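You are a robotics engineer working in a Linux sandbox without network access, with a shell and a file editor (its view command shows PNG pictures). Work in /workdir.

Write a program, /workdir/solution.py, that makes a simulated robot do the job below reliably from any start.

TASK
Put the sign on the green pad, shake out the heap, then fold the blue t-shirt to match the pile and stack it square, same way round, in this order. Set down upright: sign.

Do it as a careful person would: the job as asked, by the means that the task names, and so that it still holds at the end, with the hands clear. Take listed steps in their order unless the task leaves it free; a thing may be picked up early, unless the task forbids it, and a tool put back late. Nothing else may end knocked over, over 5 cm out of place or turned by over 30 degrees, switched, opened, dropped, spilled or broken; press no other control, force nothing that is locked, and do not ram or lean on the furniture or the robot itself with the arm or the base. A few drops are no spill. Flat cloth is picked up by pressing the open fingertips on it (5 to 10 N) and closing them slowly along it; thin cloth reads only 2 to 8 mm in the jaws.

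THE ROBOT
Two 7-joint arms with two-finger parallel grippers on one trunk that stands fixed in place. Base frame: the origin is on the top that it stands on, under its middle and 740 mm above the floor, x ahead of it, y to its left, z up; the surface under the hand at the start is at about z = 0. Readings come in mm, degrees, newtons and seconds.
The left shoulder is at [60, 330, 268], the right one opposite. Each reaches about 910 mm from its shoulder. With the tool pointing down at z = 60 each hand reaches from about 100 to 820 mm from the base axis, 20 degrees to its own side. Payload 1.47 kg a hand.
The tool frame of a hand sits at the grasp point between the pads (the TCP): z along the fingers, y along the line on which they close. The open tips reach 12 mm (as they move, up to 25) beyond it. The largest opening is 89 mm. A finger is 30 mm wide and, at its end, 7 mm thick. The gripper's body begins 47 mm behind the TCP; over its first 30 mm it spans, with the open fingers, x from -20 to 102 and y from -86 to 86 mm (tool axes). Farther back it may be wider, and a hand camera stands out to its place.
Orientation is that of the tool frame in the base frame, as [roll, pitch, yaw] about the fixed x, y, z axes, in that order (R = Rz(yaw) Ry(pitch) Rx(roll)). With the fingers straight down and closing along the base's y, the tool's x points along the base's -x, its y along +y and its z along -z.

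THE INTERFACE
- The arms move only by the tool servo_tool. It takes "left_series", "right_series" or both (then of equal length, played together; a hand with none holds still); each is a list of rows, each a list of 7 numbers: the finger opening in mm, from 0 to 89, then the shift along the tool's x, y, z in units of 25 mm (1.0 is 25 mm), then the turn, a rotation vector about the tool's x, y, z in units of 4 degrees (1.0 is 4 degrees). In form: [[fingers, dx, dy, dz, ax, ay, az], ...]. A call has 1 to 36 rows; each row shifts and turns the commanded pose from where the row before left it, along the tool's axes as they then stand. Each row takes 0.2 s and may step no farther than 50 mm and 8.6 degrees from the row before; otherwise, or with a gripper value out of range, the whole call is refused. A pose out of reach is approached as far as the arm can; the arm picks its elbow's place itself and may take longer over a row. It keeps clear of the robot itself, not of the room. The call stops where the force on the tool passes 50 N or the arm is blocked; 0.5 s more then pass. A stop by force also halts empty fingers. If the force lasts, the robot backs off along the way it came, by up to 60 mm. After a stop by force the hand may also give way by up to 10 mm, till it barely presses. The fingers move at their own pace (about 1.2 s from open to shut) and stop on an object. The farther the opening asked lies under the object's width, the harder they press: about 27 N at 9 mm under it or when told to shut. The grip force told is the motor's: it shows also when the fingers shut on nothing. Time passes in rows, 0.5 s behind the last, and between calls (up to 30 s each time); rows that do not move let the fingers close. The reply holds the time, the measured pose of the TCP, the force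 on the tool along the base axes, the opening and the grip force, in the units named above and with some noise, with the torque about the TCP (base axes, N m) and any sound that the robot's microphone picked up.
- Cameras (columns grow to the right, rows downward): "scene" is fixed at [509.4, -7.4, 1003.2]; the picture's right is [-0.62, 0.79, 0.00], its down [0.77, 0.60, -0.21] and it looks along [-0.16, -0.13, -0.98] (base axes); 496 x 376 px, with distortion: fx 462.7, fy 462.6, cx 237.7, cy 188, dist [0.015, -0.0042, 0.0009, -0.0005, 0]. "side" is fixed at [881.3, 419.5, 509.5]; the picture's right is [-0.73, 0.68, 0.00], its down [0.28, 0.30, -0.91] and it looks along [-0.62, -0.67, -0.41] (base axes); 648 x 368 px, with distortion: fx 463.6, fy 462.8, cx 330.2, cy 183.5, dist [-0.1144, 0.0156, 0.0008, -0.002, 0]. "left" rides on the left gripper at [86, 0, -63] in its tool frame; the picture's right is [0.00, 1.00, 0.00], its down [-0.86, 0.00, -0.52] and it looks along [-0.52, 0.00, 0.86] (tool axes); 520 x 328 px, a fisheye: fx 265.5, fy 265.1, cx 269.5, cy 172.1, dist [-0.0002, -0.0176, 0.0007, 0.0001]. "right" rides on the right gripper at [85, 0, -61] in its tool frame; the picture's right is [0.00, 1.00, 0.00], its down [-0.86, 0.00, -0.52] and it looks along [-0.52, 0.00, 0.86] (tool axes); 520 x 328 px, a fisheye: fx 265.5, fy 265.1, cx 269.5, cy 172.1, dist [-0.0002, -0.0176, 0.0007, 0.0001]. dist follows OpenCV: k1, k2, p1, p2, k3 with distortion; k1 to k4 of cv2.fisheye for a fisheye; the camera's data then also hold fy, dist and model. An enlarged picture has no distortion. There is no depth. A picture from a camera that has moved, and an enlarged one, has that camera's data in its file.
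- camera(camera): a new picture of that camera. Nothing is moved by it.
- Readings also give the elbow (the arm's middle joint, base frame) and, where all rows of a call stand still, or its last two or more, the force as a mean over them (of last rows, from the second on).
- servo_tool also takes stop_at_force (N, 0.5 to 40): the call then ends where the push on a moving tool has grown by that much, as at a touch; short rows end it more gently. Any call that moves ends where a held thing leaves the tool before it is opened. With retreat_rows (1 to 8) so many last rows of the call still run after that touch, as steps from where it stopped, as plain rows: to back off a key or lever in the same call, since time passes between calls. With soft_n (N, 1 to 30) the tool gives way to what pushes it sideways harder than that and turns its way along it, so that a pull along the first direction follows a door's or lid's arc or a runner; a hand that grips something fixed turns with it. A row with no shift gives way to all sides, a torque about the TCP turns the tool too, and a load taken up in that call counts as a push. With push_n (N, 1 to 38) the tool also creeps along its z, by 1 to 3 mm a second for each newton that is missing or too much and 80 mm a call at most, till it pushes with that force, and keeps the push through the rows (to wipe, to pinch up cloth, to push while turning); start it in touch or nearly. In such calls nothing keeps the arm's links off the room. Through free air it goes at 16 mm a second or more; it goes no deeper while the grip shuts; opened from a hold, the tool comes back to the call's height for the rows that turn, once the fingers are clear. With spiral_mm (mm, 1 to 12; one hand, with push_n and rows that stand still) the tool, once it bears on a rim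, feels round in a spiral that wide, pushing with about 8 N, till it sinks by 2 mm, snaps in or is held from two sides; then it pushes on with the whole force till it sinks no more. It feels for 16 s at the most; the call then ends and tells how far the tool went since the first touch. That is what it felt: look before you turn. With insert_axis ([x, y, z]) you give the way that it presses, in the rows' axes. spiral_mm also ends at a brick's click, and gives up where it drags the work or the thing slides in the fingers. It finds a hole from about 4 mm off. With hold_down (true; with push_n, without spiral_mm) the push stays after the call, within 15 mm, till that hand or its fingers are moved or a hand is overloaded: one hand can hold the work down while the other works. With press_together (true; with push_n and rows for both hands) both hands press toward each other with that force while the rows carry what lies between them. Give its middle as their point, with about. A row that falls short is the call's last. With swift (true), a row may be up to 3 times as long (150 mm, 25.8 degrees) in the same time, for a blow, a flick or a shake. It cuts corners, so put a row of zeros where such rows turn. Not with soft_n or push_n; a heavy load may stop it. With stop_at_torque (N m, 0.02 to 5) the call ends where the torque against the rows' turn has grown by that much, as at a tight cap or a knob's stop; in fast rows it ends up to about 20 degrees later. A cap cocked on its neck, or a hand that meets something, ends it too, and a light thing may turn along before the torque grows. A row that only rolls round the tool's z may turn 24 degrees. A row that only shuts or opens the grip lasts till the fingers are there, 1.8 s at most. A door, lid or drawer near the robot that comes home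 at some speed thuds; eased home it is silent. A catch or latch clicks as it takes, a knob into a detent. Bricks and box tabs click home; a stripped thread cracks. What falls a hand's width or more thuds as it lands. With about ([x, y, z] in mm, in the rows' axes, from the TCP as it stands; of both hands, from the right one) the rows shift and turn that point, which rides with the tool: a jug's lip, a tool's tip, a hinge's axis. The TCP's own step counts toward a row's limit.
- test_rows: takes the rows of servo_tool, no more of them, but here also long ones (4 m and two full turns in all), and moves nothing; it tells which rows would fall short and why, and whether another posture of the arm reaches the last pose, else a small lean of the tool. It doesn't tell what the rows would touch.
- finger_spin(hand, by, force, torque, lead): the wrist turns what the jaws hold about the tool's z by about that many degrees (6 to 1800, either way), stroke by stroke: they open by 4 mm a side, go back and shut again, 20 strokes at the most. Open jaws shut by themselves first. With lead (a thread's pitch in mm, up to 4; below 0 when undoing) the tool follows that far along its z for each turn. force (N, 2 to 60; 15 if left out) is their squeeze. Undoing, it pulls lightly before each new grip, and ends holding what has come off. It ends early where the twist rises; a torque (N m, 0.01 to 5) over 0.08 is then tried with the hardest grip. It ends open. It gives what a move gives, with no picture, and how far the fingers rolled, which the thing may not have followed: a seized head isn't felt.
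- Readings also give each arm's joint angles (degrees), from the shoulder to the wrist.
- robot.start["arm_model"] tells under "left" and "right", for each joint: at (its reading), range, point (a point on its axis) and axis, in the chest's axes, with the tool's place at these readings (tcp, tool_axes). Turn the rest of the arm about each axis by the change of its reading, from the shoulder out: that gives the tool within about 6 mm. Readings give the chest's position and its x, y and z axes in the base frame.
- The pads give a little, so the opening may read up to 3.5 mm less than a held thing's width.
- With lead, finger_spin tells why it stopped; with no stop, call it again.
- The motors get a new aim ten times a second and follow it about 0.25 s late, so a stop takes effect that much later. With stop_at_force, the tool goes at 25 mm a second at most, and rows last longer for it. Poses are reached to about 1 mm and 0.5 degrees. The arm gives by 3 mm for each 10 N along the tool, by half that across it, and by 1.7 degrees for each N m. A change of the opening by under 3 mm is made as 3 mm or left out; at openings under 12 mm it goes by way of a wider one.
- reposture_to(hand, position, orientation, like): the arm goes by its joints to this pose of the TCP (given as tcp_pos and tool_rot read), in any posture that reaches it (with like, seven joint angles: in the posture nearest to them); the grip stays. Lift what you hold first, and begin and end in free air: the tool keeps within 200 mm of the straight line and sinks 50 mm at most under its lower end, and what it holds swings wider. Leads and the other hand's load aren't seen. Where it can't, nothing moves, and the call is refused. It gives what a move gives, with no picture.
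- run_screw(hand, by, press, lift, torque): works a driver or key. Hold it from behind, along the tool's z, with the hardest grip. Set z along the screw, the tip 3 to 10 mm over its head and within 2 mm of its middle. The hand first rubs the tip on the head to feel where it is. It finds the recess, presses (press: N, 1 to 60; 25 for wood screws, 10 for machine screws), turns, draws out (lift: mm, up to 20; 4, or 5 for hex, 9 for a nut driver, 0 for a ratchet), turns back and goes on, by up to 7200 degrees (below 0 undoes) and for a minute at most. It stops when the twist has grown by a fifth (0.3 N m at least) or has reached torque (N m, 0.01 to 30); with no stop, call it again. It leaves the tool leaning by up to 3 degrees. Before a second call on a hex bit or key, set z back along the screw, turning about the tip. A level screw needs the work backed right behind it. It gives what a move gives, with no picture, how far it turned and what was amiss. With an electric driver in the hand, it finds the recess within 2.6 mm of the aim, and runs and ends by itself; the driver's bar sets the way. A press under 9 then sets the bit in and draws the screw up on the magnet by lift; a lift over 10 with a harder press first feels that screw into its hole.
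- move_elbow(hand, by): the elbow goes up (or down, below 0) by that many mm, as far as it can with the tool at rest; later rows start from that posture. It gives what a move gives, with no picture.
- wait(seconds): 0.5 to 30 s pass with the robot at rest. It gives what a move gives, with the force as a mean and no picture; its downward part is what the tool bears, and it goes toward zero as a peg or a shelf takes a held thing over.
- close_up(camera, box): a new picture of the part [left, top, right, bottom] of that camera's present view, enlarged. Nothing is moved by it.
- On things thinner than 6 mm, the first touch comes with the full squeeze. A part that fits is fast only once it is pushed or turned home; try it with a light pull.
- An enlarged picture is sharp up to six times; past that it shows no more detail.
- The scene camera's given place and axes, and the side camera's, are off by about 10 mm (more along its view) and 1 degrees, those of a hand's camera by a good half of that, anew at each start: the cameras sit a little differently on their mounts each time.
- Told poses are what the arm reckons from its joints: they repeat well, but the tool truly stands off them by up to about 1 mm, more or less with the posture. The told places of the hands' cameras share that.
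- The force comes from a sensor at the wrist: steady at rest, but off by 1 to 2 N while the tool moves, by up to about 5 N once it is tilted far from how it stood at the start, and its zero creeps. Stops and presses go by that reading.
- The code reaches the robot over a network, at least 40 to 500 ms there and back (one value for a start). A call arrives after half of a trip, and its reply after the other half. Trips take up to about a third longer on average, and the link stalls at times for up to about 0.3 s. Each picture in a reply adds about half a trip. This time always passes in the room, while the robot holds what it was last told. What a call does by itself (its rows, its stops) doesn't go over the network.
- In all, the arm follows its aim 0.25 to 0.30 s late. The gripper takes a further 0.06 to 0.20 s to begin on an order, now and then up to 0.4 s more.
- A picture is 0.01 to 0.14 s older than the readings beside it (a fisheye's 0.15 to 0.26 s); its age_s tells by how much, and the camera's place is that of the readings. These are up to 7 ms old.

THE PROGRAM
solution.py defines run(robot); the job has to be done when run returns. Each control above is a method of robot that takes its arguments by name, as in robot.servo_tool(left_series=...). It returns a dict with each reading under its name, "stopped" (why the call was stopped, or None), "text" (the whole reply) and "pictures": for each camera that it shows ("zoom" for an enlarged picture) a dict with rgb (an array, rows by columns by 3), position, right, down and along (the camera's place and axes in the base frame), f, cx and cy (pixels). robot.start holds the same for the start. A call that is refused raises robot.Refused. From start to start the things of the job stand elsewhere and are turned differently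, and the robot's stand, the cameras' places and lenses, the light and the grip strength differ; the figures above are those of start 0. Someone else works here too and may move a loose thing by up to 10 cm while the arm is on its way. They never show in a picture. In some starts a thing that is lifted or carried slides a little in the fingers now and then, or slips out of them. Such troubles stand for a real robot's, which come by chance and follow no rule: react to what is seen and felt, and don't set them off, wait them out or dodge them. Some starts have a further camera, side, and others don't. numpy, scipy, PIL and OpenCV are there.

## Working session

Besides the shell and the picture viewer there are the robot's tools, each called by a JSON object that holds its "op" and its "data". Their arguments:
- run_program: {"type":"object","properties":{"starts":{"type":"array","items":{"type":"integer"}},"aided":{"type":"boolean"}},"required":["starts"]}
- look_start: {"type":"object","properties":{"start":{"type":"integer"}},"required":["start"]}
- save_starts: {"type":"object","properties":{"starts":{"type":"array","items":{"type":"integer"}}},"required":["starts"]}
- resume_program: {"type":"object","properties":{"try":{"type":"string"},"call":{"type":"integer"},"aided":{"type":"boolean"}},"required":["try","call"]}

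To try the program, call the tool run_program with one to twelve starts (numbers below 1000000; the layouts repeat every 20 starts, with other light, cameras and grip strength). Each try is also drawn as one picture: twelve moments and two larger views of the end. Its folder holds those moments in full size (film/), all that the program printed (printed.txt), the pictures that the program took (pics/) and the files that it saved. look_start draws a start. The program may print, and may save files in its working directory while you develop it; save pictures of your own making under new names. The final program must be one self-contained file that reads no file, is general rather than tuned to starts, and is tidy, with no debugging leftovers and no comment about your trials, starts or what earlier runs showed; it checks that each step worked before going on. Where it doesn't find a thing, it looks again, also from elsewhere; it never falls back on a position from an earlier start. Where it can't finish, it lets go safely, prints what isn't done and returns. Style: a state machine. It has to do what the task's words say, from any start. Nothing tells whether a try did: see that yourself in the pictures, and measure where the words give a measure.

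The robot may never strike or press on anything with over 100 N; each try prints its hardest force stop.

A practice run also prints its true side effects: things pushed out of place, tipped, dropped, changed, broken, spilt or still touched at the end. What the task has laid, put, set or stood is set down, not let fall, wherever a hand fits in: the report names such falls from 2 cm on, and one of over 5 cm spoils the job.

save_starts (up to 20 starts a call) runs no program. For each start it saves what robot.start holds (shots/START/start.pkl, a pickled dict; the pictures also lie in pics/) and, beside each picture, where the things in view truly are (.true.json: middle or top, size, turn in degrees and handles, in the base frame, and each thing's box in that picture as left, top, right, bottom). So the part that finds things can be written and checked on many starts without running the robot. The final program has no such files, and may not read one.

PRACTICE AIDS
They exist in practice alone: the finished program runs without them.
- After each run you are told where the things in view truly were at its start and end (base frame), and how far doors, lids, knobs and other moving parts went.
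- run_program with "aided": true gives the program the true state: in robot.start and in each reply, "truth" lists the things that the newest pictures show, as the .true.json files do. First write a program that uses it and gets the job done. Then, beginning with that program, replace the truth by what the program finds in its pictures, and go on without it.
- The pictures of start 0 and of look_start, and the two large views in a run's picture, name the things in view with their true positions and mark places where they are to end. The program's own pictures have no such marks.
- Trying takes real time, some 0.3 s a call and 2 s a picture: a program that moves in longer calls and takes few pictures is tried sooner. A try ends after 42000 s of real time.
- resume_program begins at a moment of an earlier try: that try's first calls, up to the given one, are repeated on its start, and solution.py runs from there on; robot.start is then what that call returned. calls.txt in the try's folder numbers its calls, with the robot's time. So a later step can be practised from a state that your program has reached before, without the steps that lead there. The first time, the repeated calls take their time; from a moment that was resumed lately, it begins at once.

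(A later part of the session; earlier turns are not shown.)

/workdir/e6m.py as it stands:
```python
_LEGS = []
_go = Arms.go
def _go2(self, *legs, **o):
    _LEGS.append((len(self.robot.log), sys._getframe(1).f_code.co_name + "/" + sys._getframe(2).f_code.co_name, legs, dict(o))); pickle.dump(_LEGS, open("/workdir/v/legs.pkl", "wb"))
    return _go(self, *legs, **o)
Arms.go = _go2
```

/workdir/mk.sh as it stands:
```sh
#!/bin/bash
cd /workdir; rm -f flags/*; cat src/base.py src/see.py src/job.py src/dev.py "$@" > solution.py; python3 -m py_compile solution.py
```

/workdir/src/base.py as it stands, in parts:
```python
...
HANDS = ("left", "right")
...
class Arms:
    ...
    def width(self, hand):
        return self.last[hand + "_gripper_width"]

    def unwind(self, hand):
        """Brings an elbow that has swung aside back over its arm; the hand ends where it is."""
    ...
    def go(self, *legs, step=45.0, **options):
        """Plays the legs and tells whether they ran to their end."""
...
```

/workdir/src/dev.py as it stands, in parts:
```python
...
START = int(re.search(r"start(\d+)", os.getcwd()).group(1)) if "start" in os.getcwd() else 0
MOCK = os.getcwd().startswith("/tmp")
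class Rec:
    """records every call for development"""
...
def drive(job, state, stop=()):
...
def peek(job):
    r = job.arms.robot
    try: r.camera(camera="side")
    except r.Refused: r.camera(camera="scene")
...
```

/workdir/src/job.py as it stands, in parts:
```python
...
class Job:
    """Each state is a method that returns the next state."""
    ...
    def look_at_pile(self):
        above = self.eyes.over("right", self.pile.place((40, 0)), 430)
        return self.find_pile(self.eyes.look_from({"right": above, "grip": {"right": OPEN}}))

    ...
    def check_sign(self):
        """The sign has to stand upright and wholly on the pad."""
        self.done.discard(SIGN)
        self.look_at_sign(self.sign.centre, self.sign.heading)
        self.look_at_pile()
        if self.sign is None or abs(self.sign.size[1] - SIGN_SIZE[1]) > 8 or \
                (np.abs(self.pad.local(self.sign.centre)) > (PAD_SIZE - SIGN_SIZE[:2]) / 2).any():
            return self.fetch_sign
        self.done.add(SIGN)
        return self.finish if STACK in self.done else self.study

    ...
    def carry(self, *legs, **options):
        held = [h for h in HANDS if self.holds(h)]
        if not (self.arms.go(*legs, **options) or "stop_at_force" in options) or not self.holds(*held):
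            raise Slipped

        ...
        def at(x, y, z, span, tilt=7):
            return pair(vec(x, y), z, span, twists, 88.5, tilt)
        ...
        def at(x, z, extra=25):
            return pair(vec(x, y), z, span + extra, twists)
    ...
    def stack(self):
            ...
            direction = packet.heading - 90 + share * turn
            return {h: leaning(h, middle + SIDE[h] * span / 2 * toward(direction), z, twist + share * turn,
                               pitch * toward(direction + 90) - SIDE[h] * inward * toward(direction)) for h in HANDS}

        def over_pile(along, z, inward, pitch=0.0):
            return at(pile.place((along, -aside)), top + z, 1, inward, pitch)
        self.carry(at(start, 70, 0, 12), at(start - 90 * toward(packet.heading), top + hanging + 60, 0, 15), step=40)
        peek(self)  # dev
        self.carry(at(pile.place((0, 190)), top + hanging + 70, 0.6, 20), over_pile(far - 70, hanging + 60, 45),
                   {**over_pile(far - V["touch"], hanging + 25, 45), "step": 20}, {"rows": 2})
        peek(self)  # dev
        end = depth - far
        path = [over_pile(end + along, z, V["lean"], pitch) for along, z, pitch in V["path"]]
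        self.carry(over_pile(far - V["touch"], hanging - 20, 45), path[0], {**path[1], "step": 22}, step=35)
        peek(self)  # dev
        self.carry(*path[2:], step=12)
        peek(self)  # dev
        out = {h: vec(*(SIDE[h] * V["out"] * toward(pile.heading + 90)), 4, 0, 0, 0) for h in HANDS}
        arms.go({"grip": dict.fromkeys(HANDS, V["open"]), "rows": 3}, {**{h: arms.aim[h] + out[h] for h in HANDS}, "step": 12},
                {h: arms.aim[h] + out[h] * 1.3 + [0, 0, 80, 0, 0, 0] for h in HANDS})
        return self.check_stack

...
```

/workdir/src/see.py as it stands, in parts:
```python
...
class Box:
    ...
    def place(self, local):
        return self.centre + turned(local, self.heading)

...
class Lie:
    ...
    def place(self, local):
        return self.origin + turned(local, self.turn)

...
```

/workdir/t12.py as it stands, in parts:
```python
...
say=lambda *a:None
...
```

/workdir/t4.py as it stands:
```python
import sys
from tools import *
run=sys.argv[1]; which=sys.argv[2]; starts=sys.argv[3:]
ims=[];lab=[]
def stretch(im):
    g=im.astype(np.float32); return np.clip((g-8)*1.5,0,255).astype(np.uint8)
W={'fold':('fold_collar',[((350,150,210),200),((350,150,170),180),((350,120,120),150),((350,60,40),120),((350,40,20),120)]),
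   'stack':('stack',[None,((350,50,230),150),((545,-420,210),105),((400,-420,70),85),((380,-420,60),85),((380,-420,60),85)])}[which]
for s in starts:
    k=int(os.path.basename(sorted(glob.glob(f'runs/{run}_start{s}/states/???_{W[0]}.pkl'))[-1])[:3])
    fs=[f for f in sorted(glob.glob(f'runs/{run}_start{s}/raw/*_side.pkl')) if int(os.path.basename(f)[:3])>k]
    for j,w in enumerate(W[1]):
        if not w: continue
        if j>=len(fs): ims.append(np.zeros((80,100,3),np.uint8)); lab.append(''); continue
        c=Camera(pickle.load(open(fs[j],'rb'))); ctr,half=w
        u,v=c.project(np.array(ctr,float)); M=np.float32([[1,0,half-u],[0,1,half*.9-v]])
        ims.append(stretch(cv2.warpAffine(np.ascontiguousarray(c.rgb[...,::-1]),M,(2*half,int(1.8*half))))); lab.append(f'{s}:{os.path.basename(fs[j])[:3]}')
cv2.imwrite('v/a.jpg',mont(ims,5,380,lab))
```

```bash
cd /workdir && sed -i "s/W={'fold':.*/W={'fold':('fold_collar',[((350,230,200),190),((350,90,100),150),((350,60,40),130),((350,60,20),130)]),/" t4.py && sed -i "s/mont(ims,5,380,lab)/mont(ims,4 if which=='fold' else 5,380,lab)/" t4.py && python3 t4.py 024 fold 1 2 5 10 12 15;  for s in 1 2 10 12; do echo "=== $s"; sed -n '/== pull_strip 1/,/== stack/p' runs/024_start$s/log.txt | grep -v "look_from\|cloth area\|unwind" | sed 's/real [0-9]* //; s/ open .*//' | cut -c1-150 | uniq -f1 | grep "truth\|carry"; done
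```

```text
=== 1
   #79 truth [[369, -232, 15], [302, -226, 16], [422, 305, 9], [338, 315, 21]] neck [336, 422, 2] top 31.0
 #83 carry t=201.7  | l [450, -402, 72, -11, 17, -32] F[0.2, 0.6, 1.3] w3.6 | r [237, -402, 71, 0, -2, 1] F[-0.1, -0.1, 0.1] w4.3
   #86 truth [[384, -415, 71], [310, -411, 71], [425, 113, 9], [342, 122, 21]] neck [337, 231, 2] top 84.0
 #90 carry t=222.8  | l [224, 287, 340, 1, 0, 0] F[0.9, 0.7, -0.5] w5.6 | r [456, 293, 335, 1, 15, 23] F[-0.3, -1.2, 0.0] w4.8
   #91 truth [[375, 7, 23], [324, 0, 18], [272, 230, 172], [478, 263, 180]] neck [338, 302, 345] top 364.0
   #92 truth [[375, 7, 23], [324, 0, 18], [298, 243, 175], [476, 261, 180]] neck [338, 302, 345] top 364.0
   #93 truth [[375, 7, 23], [324, 0, 18], [284, 232, 173], [477, 262, 180]] neck [338, 302, 345] top 364.0
 #94 carry t=228.9  | l [237, 47, 133, 1, 0, 0] F[0.5, 0.8, 0.1] w5.6 | r [466, 51, 135, 1, 0, 0] F[-0.2, 0.0, -0.1] w4.3
   #95 truth [[375, 7, 23], [324, 0, 18], [224, 81, 7], [467, 101, 15]] neck [350, 62, 141] top 156.0
 #96 carry t=231.4  | l [240, -36, 20, 1, 0, 0] F[0.2, 0.9, 1.0] w5.6 | r [467, -32, 23, 1, 0, 0] F[-0.4, 0.7, 0.7] w4.8
   #97 truth [[371, -5, 13], [327, -10, 10], [221, 69, 5], [470, 86, 10]] neck [351, -22, 33] top 49.0
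=== 2
   #77 truth [[412, -247, 10], [311, -229, 15], [424, 308, 9], [377, 315, 14]] neck [341, 416, 3] top 26.0
 #81 carry t=189.9  | l [474, -398, 71, -10, 18, -33] F[1.3, 0.2, 0.3] w3.6 | r [231, -398, 73, 0, -2, 0] F[-0.3, -0.2, 0.0] w3.6
   #84 truth [[418, -415, 53], [317, -404, 61], [426, 129, 9], [378, 135, 14]] neck [341, 237, 4] top 73.0
 #88 carry t=213.1  | l [228, 286, 333, 1, 0, 0] F[1.0, 0.5, -0.1] w6.0 | r [463, 293, 331, 1, 15, 24] F[-0.9, -0.8, 0.0] w5.6
   #89 truth [[410, -8, 10], [319, 5, 16], [323, 295, 172], [492, 255, 162]] neck [341, 299, 342] top 361.0
   #90 truth [[410, -8, 10], [319, 5, 16], [324, 297, 173], [495, 260, 162]] neck [341, 299, 342] top 361.0
   #91 truth [[410, -8, 10], [319, 5, 16], [323, 297, 173], [495, 257, 162]] neck [341, 299, 342] top 361.0
 #92 carry t=217.2  | l [247, 61, 129, 1, 0, 0] F[0.2, 0.5, 0.5] w6.0 | r [453, 64, 128, 1, 0, 0] F[-0.7, -0.3, 0.6] w5.6
   #93 truth [[410, -8, 10], [319, 5, 16], [308, 111, 9], [461, 114, 15]] neck [346, 75, 110] top 157.0
 #94 carry t=219.0  | l [235, -20, 19, 1, 0, 0] F[0.9, 1.5, 3.4] w6.5 | r [469, -16, 19, 1, 0, 0] F[-1.5, 1.0, 2.7] w5.6
   #95 truth [[410, -15, 8], [322, -4, 10], [307, 97, 9], [464, 104, 10]] neck [348, -8, 35] top 47.0
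=== 10
   #78 truth [[377, -228, 17], [295, -213, 21], [416, 316, 10], [335, 302, 21]] neck [333, 429, 2] top 44.0
 #82 carry t=194.7  | l [438, -400, 70, -11, 14, -29] F[-0.2, 0.9, -0.1] w5.2 | r [237, -399, 73, 0, -2, 0] F[0.3, 0.5, -0.2] w4.5
   #85 truth [[379, -406, 80], [305, -405, 77], [422, 119, 9], [342, 103, 20]] neck [338, 231, 3] top 83.0
 #89 carry t=217.4  | l [231, 289, 332, 1, 0, 0] F[1.1, 0.2, -0.2] w6.3 | r [455, 290, 328, 1, 14, 22] F[-0.6, 0.4, -0.4] w4.9
   #90 truth [[385, 13, 28], [321, 17, 30], [325, 296, 173], [468, 254, 173]] neck [342, 303, 335] top 357.0
   #91 truth [[385, 13, 28], [321, 17, 30], [325, 293, 173], [463, 253, 172]] neck [342, 303, 335] top 357.0
   #92 truth [[385, 13, 28], [321, 17, 30], [325, 294, 173], [466, 253, 173]] neck [342, 303, 335] top 357.0
 #93 carry t=222.8  | l [247, 65, 129, 1, 0, 0] F[1.1, 0.3, 0.0] w6.3 | r [470, 67, 125, 1, -1, 0] F[-1.2, 0.7, -0.7] w4.9
   #94 truth [[386, 13, 28], [321, 17, 30], [320, 98, 11], [438, 86, 10]] neck [358, 81, 135] top 154.0
 #95 carry t=224.8  | l [248, -15, 20, 1, 0, 0] F[1.5, 0.6, 2.0] w6.3 | r [473, -13, 22, 1, 0, 0] F[-1.5, 1.4, 0.9] w4.9
   #96 truth [[383, -6, 7], [320, 6, 16], [322, 90, 12], [439, 71, 8]] neck [360, 0, 30] top 46.0
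=== 12
   #78 truth [[368, -228, 19], [311, -211, 19], [424, 323, 7], [361, 322, 23]] neck [338, 435, 2] top 29.0
 #83 carry t=191.2  | l [456, -401, 68, -10, 17, -32] F[0.3, 0.3, -0.4] w3.1 | r [241, -401, 69, 0, 0, 0] F[0.3, -0.2, -0.4] w4.4
   #86 truth [[370, -459, 65], [309, -434, 64], [413, 76, 6], [350, 75, 23]] neck [328, 188, 3] top 68.0
 #90 carry t=215.9  | l [217, 290, 339, 0, 0, 0] F[0.5, 0.0, -0.8] w4.4 | r [450, 290, 335, 0, 15, 24] F[-0.1, -1.2, -0.7] w6.8
   #91 truth [[377, -13, 21], [317, 6, 20], [301, 277, 176], [451, 270, 174]] neck [331, 300, 347] top 364.0
   #92 truth [[377, -13, 21], [317, 6, 20], [304, 265, 177], [451, 270, 174]] neck [331, 300, 347] top 364.0
   #93 truth [[377, -13, 21], [317, 6, 20], [301, 274, 176], [451, 269, 174]] neck [331, 300, 347] top 364.0
 #94 carry t=220.7  | l [244, 50, 131, 0, 0, 0] F[0.2, 0.2, -0.4] w4.4 | r [441, 49, 129, 0, 0, 0] F[0.2, -0.6, -1.0] w6.5
   #95 truth [[377, -13, 21], [317, 6, 20], [243, 71, 11], [469, 116, 14]] neck [337, 59, 104] top 156.0
 #96 carry t=223.0  | l [226, -32, 20, 0, 0, 0] F[1.3, 0.2, 1.5] w4.4 | r [459, -33, 18, 0, 0, 0] F[-0.9, 0.7, 1.3] w6.5
   #97 truth [[374, -21, 12], [319, -4, 15], [239, 51, 8], [479, 102, 4]] neck [340, -24, 35] top 49.0
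```

View /workdir/v/a.jpg

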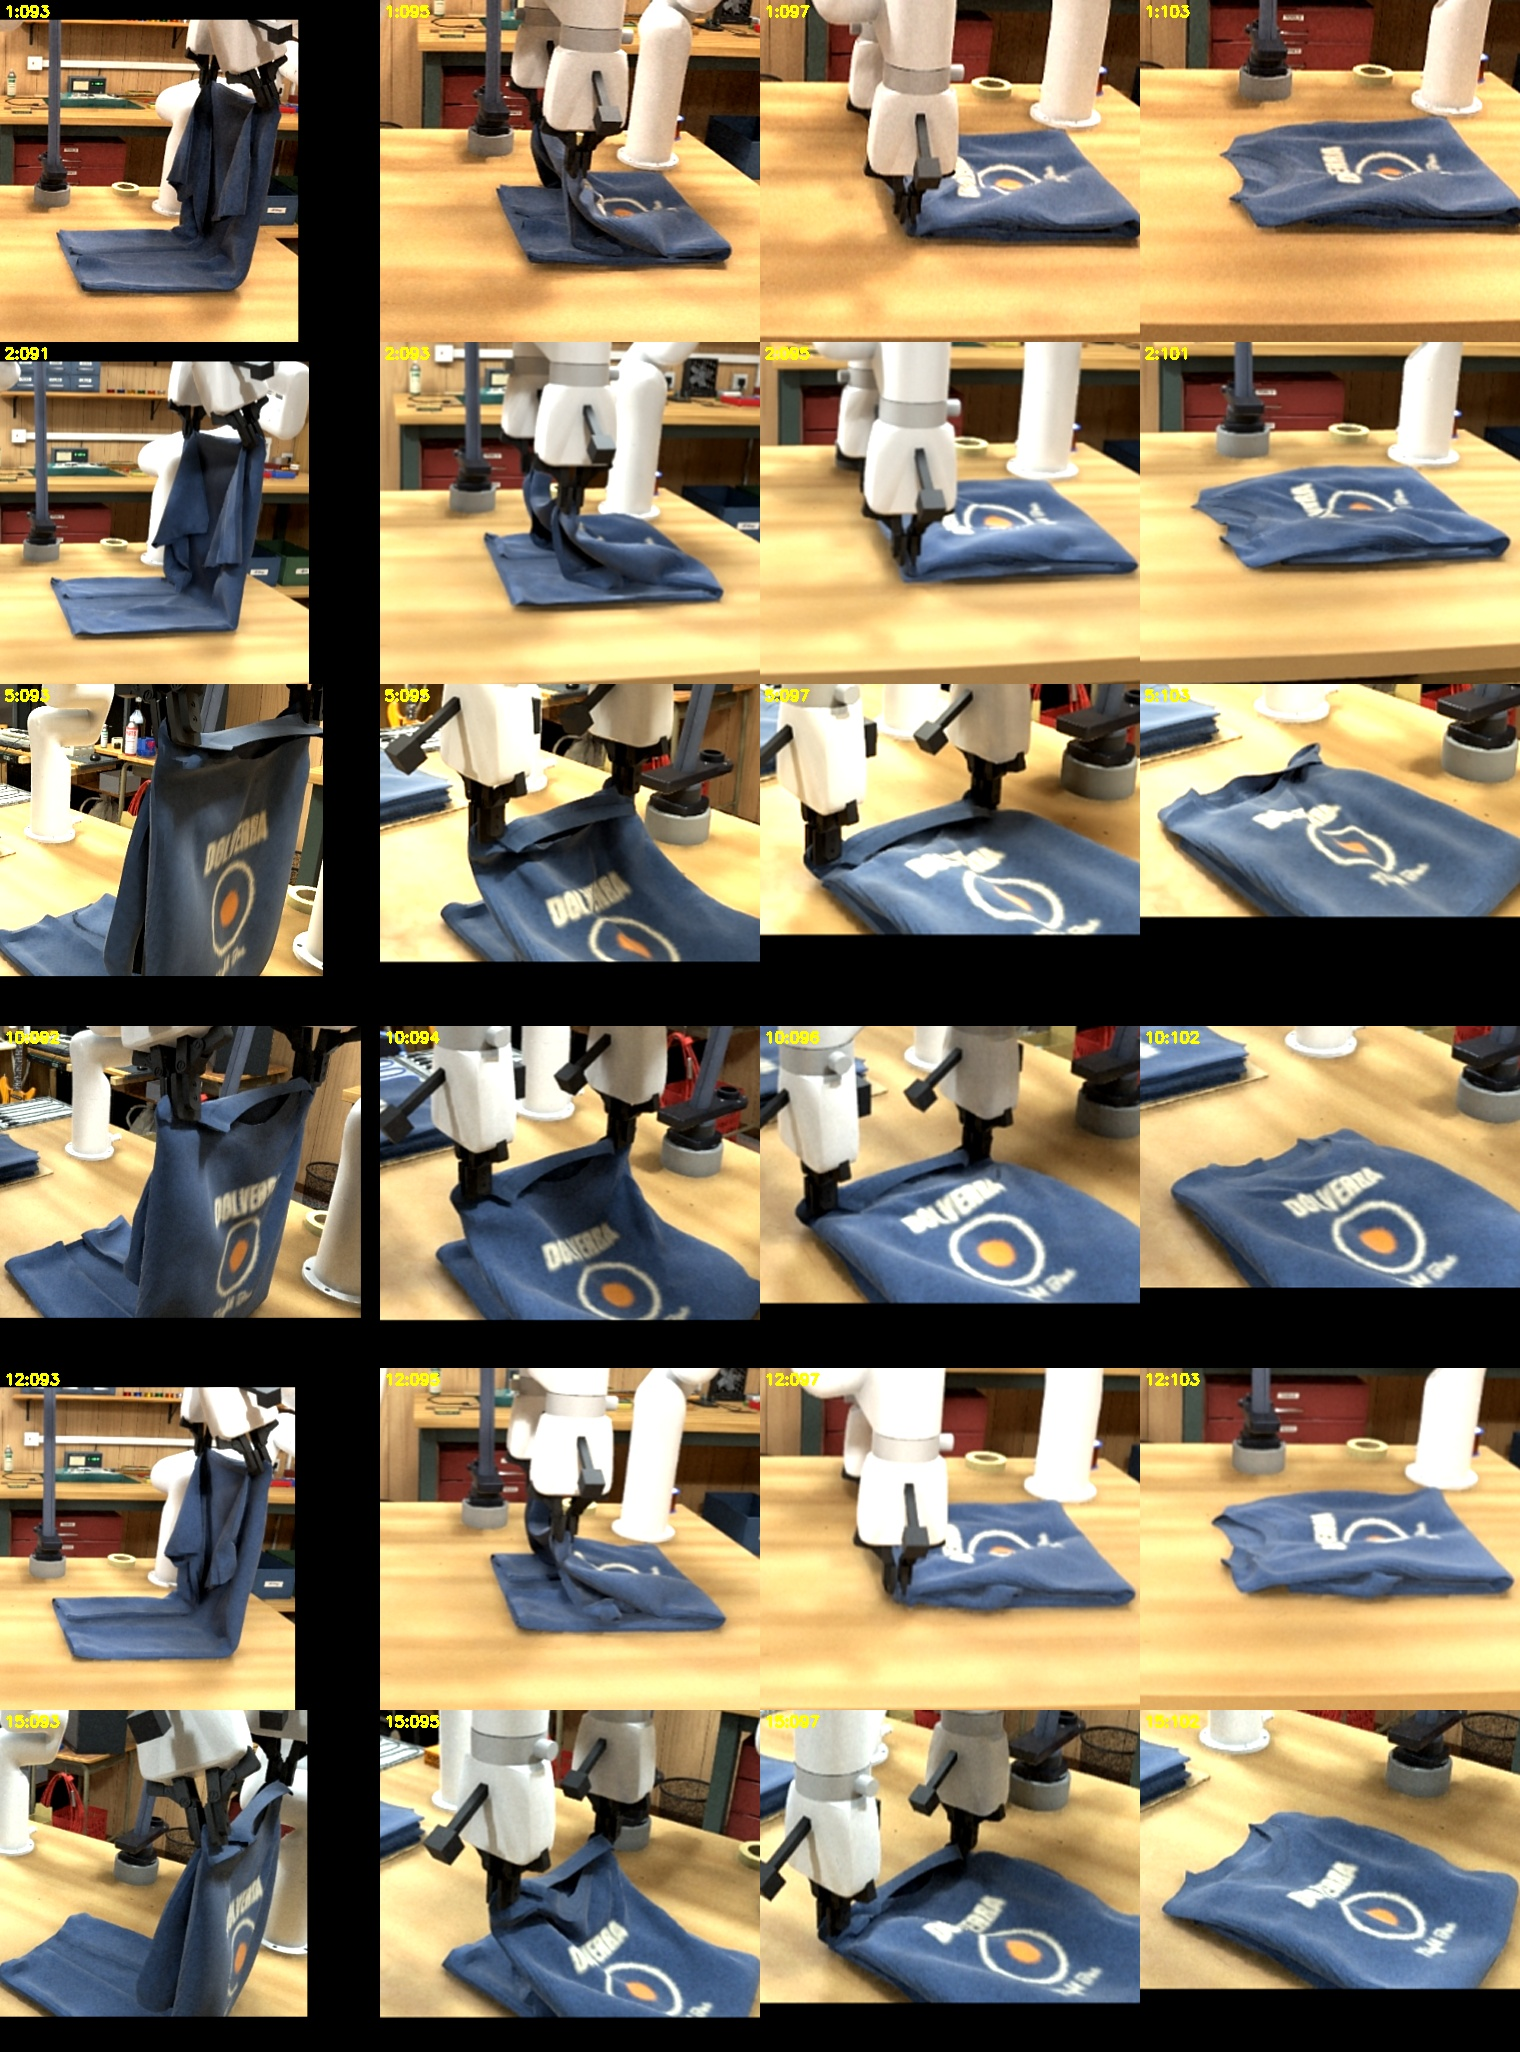

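```bash
cd /workdir && python3 - <<'E'
s=open('src/job.py').read()
def rep(a,b):
    global s
    assert s.count(a)==1,a
    s=s.replace(a,b)
rep('''        self.look_at_pile()
        pile, top, depth''','''        self.look_at_pile()
        arms.unwind("right")
        pile, top, depth''')
rep('''        self.carry(at(pile.place((0, 190)), top + hanging + 70, 0.6, 20), over_pile(far - 70, hanging + 60, 45),
                   {**over_pile(far - V["touch"], hanging + 25, 45), "step": 20}, {"rows": 2})
        peek(self)  # dev
        end = depth - far
        path = [over_pile(end + along, z, V["lean"], pitch) for along, z, pitch in V["path"]]
        self.carry(over_pile(far - V["touch"], hanging - 20, 45), path[0], {**path[1], "step": 22}, step=35)
        peek(self)  # dev
        self.carry(*path[2:], step=12)
        peek(self)  # dev
''','''        touch, end = far - V["touch"] - V["R"], depth - far - V["R"]
        self.carry(at(pile.place((0, 190)), top + hanging + 70, 0.6, 20), over_pile(touch - 40, hanging + 60, 45),
                   {**over_pile(touch, hanging + 25, 45), "step": 20}, {"rows": 2})
        peek(self)  # dev
        path = [over_pile(end + along, z, V["lean"], pitch) for along, z, pitch in V["path"]]
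        self.carry(over_pile(touch, hanging - 20, 45), path[0], *[{**leg, "step": 20} for leg in path[1:]], step=35)
        peek(self)  # dev
        self.carry(over_pile(end + V["R"], V["h4"], V["lean"], V["pitch"]), step=8)
        peek(self)  # dev
''')
rep('''arms.go({"grip": dict.fromkeys(HANDS, V["open"]), "rows": 3}, {**''','''arms.go({"grip": {h: V["open"][0] * arms.width(h) + V["open"][1] for h in HANDS}, "rows": 3}, {**''')
open('src/job.py','w').write(s)
E
cat > e6.py <<'E'
V = dict(line=(142,103), back=450, take=(70,27), h0=(19,17), corner=26, collar=245, skew=12, h1=28, sweep1=30, open1=36, jaw2=64, out2=6, scoop2=10, length=378, lift=(325,410), h2=22, slack=0, open2=40, sweep2=100, h3=21, lean2=30, tolerance=(45,40), depth=114, bite=28, jaw=78, scoop=11, touch=22, lean=55, path=((60,115,15),(12,70,20),(2,40,22),(0,24,20)), R=20, h4=20, pitch=8, open=(2.2,10), out=45)
V.update({0: dict(),
          3: dict(R=32, corner=32, open=(2.5, 12)),
          9: dict(length=382, depth=122, R=30, h4=16, pitch=0, corner=32, slack=24),
          14: dict(length=382, depth=122, R=44, corner=37, open=(2.5, 12), h4=24, pitch=15),
          18: dict(length=374, depth=106, R=10, corner=32, open=(2.0, 16), h3=23),
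          19: dict(R=26, corner=37, lean=45, path=((60,115,25),(12,70,32),(2,40,35),(0,24,30)), open=(2.2, 14), jaw2=70, out2=4)}.get(START, {}))
@guarded
def run(robot):
    robot = Rec(robot, 8600)
    job = Job(robot); say(V)
    drive(job, job.survey, () if MOCK else ("take_back",))
E
for s in 14 19; do ./mk.sh e6.py e6m.py; python3 mock.py $s; cp v/legs.pkl v/legs$s.pkl; grep "reach" /tmp/m/start$s/log.txt | cut -c1-200; sed -n '/== stack/,/== check_stack/p' /tmp/m/start$s/log.txt | cut -c1-200; done
cat t12.py
```

```text
All done.
mock end t 228 true fix {'left': [0.31, -0.44, -0.71, -11.7, -1.41, 4.99], 'right': [0.01, 0.23, 0.46, -3.53, 10.61, -3.51]}
 #81 _go2 real 11 t=160.9  left reach 641 [ 450. -425.   74.]  | l [450, -425, 164, -11, 19, -37] F[-0.1, -0.2, 0.0] w36.0 | r [259, -421, 164, -1, 0, 0] F[-0.1, 0.1, 0.0] w36.0
== stack 1
 #96 _go2 real 13 t=187.7  | l [379, 250, 520, -14, 14, -4] F[-0.1, -0.2, 0.0] w40.0 | r [310, -71, 520, 46, 17, 17] F[-0.1, 0.1, 0.0] w40.0
   #98 cloth area 93652 ink 6156
packet [354.  17.] [371. 262.] -91.2 1 spot [-236.   -1.]
 #100 _go2 real 13 t=190.4  | r [375, -415, 430, -15, 23, -6] F[-0.1, 0.1, 0.0] w89.0
   unwind right  [72.0, -46.0, -41.0, 128.0, -28.0, 91.0, -139.0]
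 #102 _go2 real 14 t=193.5  | l [249, -45, 11, 89, 11, 0] F[-0.1, -0.2, 0.0] w78.0 | r [455, -49, 11, 89, -11, 0] F[-0.1, 0.1, 0.0] w78.0
 #103 _go2 real 14 t=198.2  | l [249, -45, 11, 89, 11, 0] F[-0.1, -0.2, 0.0] w4.0 | r [455, -49, 11, 89, -11, 0] F[-0.1, 0.1, 0.0] w4.0
 #104 _go2 real 14 t=201.1  | l [251, 45, 355, 89, 15, 0] F[-0.1, -0.2, 0.0] w4.0 | r [457, 41, 355, 89, -11, 4] F[-0.1, 0.1, 0.0] w4.0
 #106 _go2 real 14 t=206.2  | l [491, -322, 320, 0, 0, -45] F[-0.1, -0.2, 0.0] w4.0 | r [492, -528, 320, 0, 0, 45] F[-0.1, 0.1, 0.0] w4.0
 #108 _go2 real 14 t=210.3  | l [271, -324, 70, 0, -20, -55] F[-0.1, -0.2, 0.0] w4.0 | r [273, -530, 70, 0, -20, 55] F[-0.1, 0.1, 0.0] w4.0
 #110 _go2 real 14 t=212.6  | l [315, -324, 70, 0, -15, -55] F[-0.1, -0.2, 0.0] w4.0 | r [317, -529, 70, 0, -15, 55] F[-0.1, 0.1, 0.0] w4.0
 #112 _go2 real 14 t=215.5  | l [315, -265, 155, 0, -15, -55] F[-0.1, -0.2, 0.0] w22.0 | r [318, -588, 155, 0, -15, 55] F[-0.1, 0.1, 0.0] w22.0
== check_stack 1
All done.
mock end t 228 true fix {'left': [-0.17, 0.45, 0.19, -2.47, 2.69, -5.8], 'right': [0.27, -0.25, 0.28, 1.76, -3.07, 2.11]}
== stack 1
 #96 _go2 real 14 t=188.1  | l [379, 250, 520, -14, 14, -4] F[0.1, 0.0, 0.0] w40.0 | r [310, -71, 520, 46, 17, 17] F[-0.1, -0.1, -0.2] w40.0
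   #98 cloth area 93400 ink 6216
packet [354.  17.] [372. 261.] -91.0 1 spot [-237.   -1.]
 #100 _go2 real 15 t=190.8  | r [376, -415, 430, -15, 23, -6] F[-0.1, -0.1, -0.2] w89.0
pad [ 590. -348.] [128.  44.] -90.0 pile [ 377. -426.] [380. 291.] 0.5
   unwind right  [74.0, -42.0, -42.0, 127.0, -27.0, 88.0, -139.0]
 #102 _go2 real 16 t=193.9  | l [250, -53, 11, 89, 11, 0] F[0.1, 0.0, 0.0] w78.0 | r [455, -57, 11, 89, -11, 0] F[-0.1, -0.1, -0.2] w78.0
 #103 _go2 real 16 t=198.6  | l [250, -53, 11, 89, 11, 0] F[0.1, 0.0, 0.0] w4.0 | r [455, -57, 11, 89, -11, 0] F[-0.1, -0.1, -0.2] w4.0
 #104 _go2 real 16 t=201.5  | l [251, 37, 364, 89, 15, 0] F[0.1, 0.0, 0.0] w4.0 | r [457, 33, 364, 89, -11, 4] F[-0.1, -0.1, -0.2] w4.0
 #106 _go2 real 16 t=206.4  | l [510, -322, 329, 0, 2, -47] F[0.1, 0.0, 0.0] w4.0 | r [511, -528, 329, 0, 0, 45] F[-0.1, -0.1, -0.2] w4.0
 #108 _go2 real 16 t=210.5  | l [282, -324, 70, 0, -30, -45] F[0.1, 0.0, 0.0] w4.0 | r [283, -529, 70, 0, -30, 45] F[-0.1, -0.1, -0.2] w4.0
 #110 _go2 real 16 t=212.4  | l [308, -324, 66, 0, -8, -45] F[0.1, 0.0, 0.0] w4.0 | r [309, -529, 66, 0, -8, 45] F[-0.1, -0.1, -0.2] w4.0
 #112 _go2 real 16 t=215.3  | l [307, -266, 151, 0, -8, -45] F[0.1, 0.0, 0.0] w22.8 | r [310, -588, 151, 0, -8, 45] F[-0.1, -0.1, -0.2] w22.8
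== check_stack 1
import sys
from tools import *
say=lambda *a:None
for s in (4,7,16,11):
    R=f'022_start{s}'; J=fixes(R)['job']; pile=Box(*J['pile'][1:])
    idx=[int(os.path.basename(f)[:3]) for f in sorted(glob.glob(f'runs/{R}/raw/*_right.pkl'))]
    k=int(os.path.basename(sorted(glob.glob(f'runs/{R}/states/???_stack.pkl'))[-1])[:3]); i=[x for x in idx if x>k]
    cs,view,cloth=cloth_of(R,i[0]-1,i[0],z=10); p=Packet(cloth,-90.)
    print(s,'table',p.size.round(),round(p.excess),(p.local(cloth.spot)-[p.size[0]/2,0]).round())
    for n,z in ((i[1],J['pile_top']),(i[2],J['pile_top']+22)):
        view=TopView(cams(R,n),z); m=[m for m in blobs(morph(view.blue,cv2.MORPH_OPEN,4),6e4) if sample(m,pile.centre)[0]][0]
        c=Cloth(view,m); p=Packet(c,pile.heading+180)
        print('   ',n,pile.size.round(),pile.local(p.centre).round(),p.size.round(),round(p.excess),(p.local(c.spot)-[p.size[0]/2,0]).round(), round(wrap(p.heading-pile.heading-180),1))
```

```bash
cd /workdir && ./mk.sh e6.py && cp src/job.py v/job_025.py && cp e6.py v/e6_025.py
```

```text
(no output)
```

{"op": "run_program", "data": {"starts": [0,3,9,14,18,19], "aided": true}}

```text
start 0: the program ran to its end; ended at 253 s after 107 calls; force stops 0; side effects: none; picture: runs/025_start0/film.png
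truly, at the start (base frame, mm): sign middle [574.0, -145.0, 20.0], turned 106.0 degrees; green pad top [589.0, -345.0, 6.0], turned 88.0 degrees; blue tour t-shirt middle [386.0, 15.0, 41.0], its own corners (two of the hem, then the upper outer ends) [[481.0, 28.0, 9.0], [378.0, -7.0, 1.0], [472.0, 122.0, 8.0], [461.0, -49.0, 1.0]], the middle of its top edge [280.0, 50.0, 4.0], 12% lying open; folded tour t-shirt middle [376.0, -416.0, 35.0], turned 89.0 degrees; folded tour t-shirt middle [371.0, -406.0, 15.0], turned 87.0 degrees; shirt board middle [411.0, -411.0, 3.0], turned 88.0 degrees
truly, at the end (base frame, mm): sign middle [597.0, -345.0, 26.0], turned 90.0 degrees; green pad top [589.0, -345.0, 6.0], turned 88.0 degrees; blue tour t-shirt middle [350.0, 34.0, 13.0], its own corners (two of the hem, then the upper outer ends) [[362.0, -99.0, 9.0], [318.0, -92.0, 14.0], [256.0, -22.0, 9.0], [433.0, -21.0, 9.0]], the middle of its top edge [333.0, -90.0, 19.0], 26% lying open; folded tour t-shirt middle [371.0, -406.0, 15.0], turned 87.0 degrees; folded tour t-shirt middle [376.0, -416.0, 35.0], turned 89.0 degrees; shirt board middle [411.0, -411.0, 3.0], turned 88.0 degrees
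timeout

start 3: the program ran to its end; ended at 267 s after 112 calls; force stops 0; side effects: bt shirt is still touched; picture: runs/025_start3/film.png
truly, at the start (base frame, mm): sign middle [600.0, -146.0, 20.0], turned 58.0 degrees; green pad top [585.0, -348.0, 6.0], turned 90.0 degrees; blue tour t-shirt middle [374.0, 45.0, 41.0], its own corners (two of the hem, then the upper outer ends) [[279.0, 32.0, 9.0], [382.0, 67.0, 1.0], [288.0, -62.0, 8.0], [299.0, 109.0, 1.0]], the middle of its top edge [480.0, 11.0, 4.0], 12% lying open; folded tour t-shirt middle [375.0, -426.0, 35.0], turned 91.0 degrees; folded tour t-shirt middle [369.0, -418.0, 15.0], turned 89.0 degrees; shirt board middle [410.0, -420.0, 3.0], turned 90.0 degrees
truly, at the end (base frame, mm): sign middle [592.0, -346.0, 26.0], turned 90.0 degrees; green pad top [585.0, -348.0, 6.0], turned 90.0 degrees; blue tour t-shirt middle [377.0, -428.0, 63.0], its own corners (two of the hem, then the upper outer ends) [[261.0, -471.0, 52.0], [244.0, -385.0, 50.0], [333.0, -399.0, 55.0], [350.0, -503.0, 59.0]], the middle of its top edge [205.0, -414.0, 56.0], 26% lying open; patch plug middle [352.0, -616.0, 11.0], turned 90.0 degrees; patch lead middle [253.0, -636.0, 7.0]; patch plug middle [352.0, -656.0, 11.0], turned 90.0 degrees; folded tour t-shirt middle [375.0, -426.0, 35.0], turned 91.0 degrees; folded tour t-shirt middle [369.0, -418.0, 15.0], turned 89.0 degrees; patch plug middle [352.0, -688.0, 11.0], turned 90.0 degrees; shirt board middle [410.0, -420.0, 3.0], turned 90.0 degrees; patch lead tray middle [288.0, -708.0, 5.0], turned 90.0 degrees; patch lead middle [253.0, -708.0, 7.0]; power plug middle [133.0, -616.0, 9.0], turned 90.0 degrees; patch plug middle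 [352.0, -728.0, 11.0], turned 90.0 degrees; power plug middle [133.0, -656.0, 9.0], turned 90.0 degrees; power plug middle [133.0, -688.0, 9.0], turned 90.0 degrees
truly, parts that move: brown shipping carton left wall turns from 90 (shut) to 0 (open) degrees: 2 at the start, 2 to 2 on the way, 2 at the end; brown shipping carton left bottom flap turns from 90 (shut) to 0 (open) degrees: 0 at the start, 0 to 0 on the way, 0 at the end
timeout

start 9: the program ran to its end; ended at 246 s after 120 calls; force stops 0; side effects: none; picture: runs/025_start9/film.png
truly, at the start (base frame, mm): sign middle [592.0, -158.0, 20.0], turned 97.0 degrees; green pad top [587.0, -344.0, 6.0], turned 90.0 degrees; blue tour t-shirt middle [386.0, 15.0, 41.0], its own corners (two of the hem, then the upper outer ends) [[481.0, 28.0, 9.0], [378.0, -7.0, 1.0], [472.0, 122.0, 8.0], [461.0, -49.0, 1.0]], the middle of its top edge [280.0, 50.0, 4.0], 12% lying open; folded tour t-shirt middle [378.0, -421.0, 35.0], turned 91.0 degrees; folded tour t-shirt middle [371.0, -414.0, 15.0], turned 89.0 degrees; shirt board middle [412.0, -416.0, 3.0], turned 90.0 degrees
truly, at the end (base frame, mm): sign middle [594.0, -342.0, 26.0], turned 90.0 degrees; green pad top [588.0, -344.0, 6.0], turned 90.0 degrees; blue tour t-shirt middle [389.0, -413.0, 60.0], its own corners (two of the hem, then the upper outer ends) [[264.0, -469.0, 57.0], [278.0, -378.0, 52.0], [356.0, -394.0, 52.0], [342.0, -477.0, 54.0]], the middle of its top edge [228.0, -410.0, 47.0], 25% lying open
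truly, parts that move: brown shipping carton back bottom flap turns from 90 (shut) to 0 (open) degrees: 0 at the start, 0 to 0 on the way, 0 at the end; brown shipping carton back wall turns from 90 (shut) to 0 (open) degrees: 178 at the start, 178 to 178 on the way, 178 at the end; brown shipping carton left wall turns from 90 (shut) to 0 (open) degrees: 2 at the start, 2 to 2 on the way, 2 at the end

start 14: the program ran to its end; ended at 276 s after 110 calls; force stops 0; side effects: bt shirt is still touched; picture: runs/025_start14/film.png
truly, at the start (base frame, mm): sign middle [567.0, -179.0, 20.0], turned 95.0 degrees; green pad top [585.0, -348.0, 6.0], turned 90.0 degrees; blue tour t-shirt middle [386.0, 15.0, 41.0], its own corners (two of the hem, then the upper outer ends) [[481.0, 28.0, 9.0], [378.0, -7.0, 1.0], [472.0, 122.0, 8.0], [461.0, -49.0, 1.0]], the middle of its top edge [280.0, 50.0, 4.0], 12% lying open; folded tour t-shirt middle [375.0, -426.0, 35.0], turned 91.0 degrees; folded tour t-shirt middle [369.0, -418.0, 15.0], turned 89.0 degrees; shirt board middle [410.0, -420.0, 3.0], turned 90.0 degrees
truly, at the end (base frame, mm): sign middle [591.0, -346.0, 26.0], turned 90.0 degrees; green pad top [585.0, -348.0, 6.0], turned 90.0 degrees; blue tour t-shirt middle [509.0, -422.0, 244.0], its own corners (two of the hem, then the upper outer ends) [[421.0, -486.0, 263.0], [446.0, -407.0, 258.0], [493.0, -351.0, 275.0], [499.0, -498.0, 295.0]], the middle of its top edge [398.0, -429.0, 244.0], 14% lying open; folded tour t-shirt middle [375.0, -425.0, 35.0], turned 91.0 degrees; folded tour t-shirt middle [369.0, -418.0, 15.0], turned 89.0 degrees; shirt board middle [410.0, -420.0, 3.0], turned 90.0 degrees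; patch plug middle [352.0, -616.0, 11.0], turned 90.0 degrees; patch plug middle [352.0, -656.0, 11.0], turned 90.0 degrees; patch plug middle [352.0, -688.0, 11.0], turned 90.0 degrees; patch plug middle [352.0, -728.0, 11.0], turned 90.0 degrees; patch lead middle [253.0, -636.0, 7.0]; patch plug middle [352.0, -760.0, 11.0], turned 90.0 degrees; patch lead tray middle [288.0, -708.0, 5.0], turned 90.0 degrees; patch lead middle [253.0, -708.0, 7.0]; patch plug middle [352.0, -800.0, 11.0], turned 90.0 degrees
truly, parts that move: brown shipping carton back bottom flap turns from 90 (shut) to 0 (open) degrees: 0 at the start, 0 to 0 on the way, 0 at the end
timeout

start 18: the program ran to its end; ended at 312 s after 122 calls; force stops 0; side effects: bt shirt is still touched; picture: runs/025_start18/film.png
truly, at the start (base frame, mm): sign middle [562.0, -172.0, 20.0], turned 86.0 degrees; green pad top [591.0, -336.0, 6.0], turned 91.0 degrees; blue tour t-shirt middle [374.0, 45.0, 41.0], its own corners (two of the hem, then the upper outer ends) [[279.0, 32.0, 9.0], [382.0, 67.0, 1.0], [288.0, -62.0, 8.0], [299.0, 109.0, 1.0]], the middle of its top edge [480.0, 11.0, 4.0], 12% lying open; folded tour t-shirt middle [383.0, -418.0, 35.0], turned 92.0 degrees; folded tour t-shirt middle [377.0, -411.0, 15.0], turned 90.0 degrees; shirt board middle [417.0, -411.0, 3.0], turned 91.0 degrees
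truly, at the end (base frame, mm): sign middle [599.0, -334.0, 26.0], turned 91.0 degrees; green pad top [591.0, -336.0, 6.0], turned 91.0 degrees; blue tour t-shirt middle [413.0, 267.0, 96.0], its own corners (two of the hem, then the upper outer ends) [[481.0, -48.0, 15.0], [366.0, 274.0, 19.0], [437.0, 474.0, 222.0], [327.0, 23.0, 2.0]], the middle of its top edge [387.0, 361.0, 2.0], 27% lying open
truly, parts that move: brown shipping carton back bottom flap turns from 90 (shut) to 0 (open) degrees: 0 at the start, 0 to 0 on the way, 0 at the end; brown shipping carton front bottom flap turns from 90 (shut) to 0 (open) degrees: 0 at the start, 0 to 0 on the way, 0 at the end; brown shipping carton left bottom flap turns from 90 (shut) to 0 (open) degrees: 0 at the start, 0 to 0 on the way, 0 at the end
timeout

start 19: the program ran to its end; ended at 261 s after 115 calls; force stops 0; side effects: none; picture: runs/025_start19/film.png
truly, at the start (base frame, mm): sign middle [563.0, -145.0, 20.0], turned 103.0 degrees; green pad top [585.0, -348.0, 6.0], turned 90.0 degrees; blue tour t-shirt middle [374.0, 45.0, 41.0], its own corners (two of the hem, then the upper outer ends) [[279.0, 32.0, 9.0], [382.0, 67.0, 1.0], [288.0, -62.0, 8.0], [299.0, 109.0, 1.0]], the middle of its top edge [480.0, 11.0, 4.0], 12% lying open; folded tour t-shirt middle [375.0, -426.0, 35.0], turned 91.0 degrees; folded tour t-shirt middle [369.0, -418.0, 15.0], turned 89.0 degrees; shirt board middle [410.0, -420.0, 3.0], turned 90.0 degrees
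truly, at the end (base frame, mm): sign middle [592.0, -347.0, 26.0], turned 90.0 degrees; green pad top [585.0, -348.0, 6.0], turned 90.0 degrees; blue tour t-shirt middle [387.0, -417.0, 59.0], its own corners (two of the hem, then the upper outer ends) [[257.0, -463.0, 53.0], [267.0, -377.0, 55.0], [382.0, -424.0, 50.0], [339.0, -457.0, 53.0]], the middle of its top edge [224.0, -421.0, 47.0], 26% lying open; patch plug middle [352.0, -616.0, 11.0], turned 90.0 degrees; patch plug middle [352.0, -656.0, 11.0], turned 90.0 degrees; patch lead middle [253.0, -636.0, 7.0]; patch plug middle [352.0, -688.0, 11.0], turned 90.0 degrees; patch lead tray middle [288.0, -708.0, 5.0], turned 90.0 degrees; patch plug middle [352.0, -728.0, 11.0], turned 90.0 degrees; patch lead middle [253.0, -708.0, 7.0]; patch plug middle [352.0, -760.0, 11.0], turned 90.0 degrees; folded tour t-shirt middle [375.0, -426.0, 35.0], turned 91.0 degrees; folded tour t-shirt middle [369.0, -418.0, 15.0], turned 89.0 degrees; power plug middle [133.0, -616.0, 9.0], turned 90.0 degrees; patch lead middle [253.0, -780.0, 7.0]; patch plug middle [352.0, -800.0, 11.0], turned 90.0 degrees
truly, parts that move: brown shipping carton back bottom flap turns from 90 (shut) to 0 (open) degrees: 0 at the start, 0 to 0 on the way, 0 at the end; brown shipping carton right bottom flap turns from 90 (shut) to 0 (open) degrees: -0 at the start, -0 to -0 on the way, -0 at the end; brown shipping carton back wall turns from 90 (shut) to 0 (open) degrees: 178 at the start, 178 to 178 on the way, 178 at the end; brown shipping carton left wall turns from 90 (shut) to 0 (open) degrees: 2 at the start, 2 to 2 on the way, 2 at the end; brown shipping carton left bottom flap turns from 90 (shut) to 0 (open) degrees: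 0 at the start, 0 to 0 on the way, 0 at the end; brown shipping carton front bottom flap turns from 90 (shut) to 0 (open) degrees: 0 at the start, 0 to 0 on the way, 0 at the end
timeout
```

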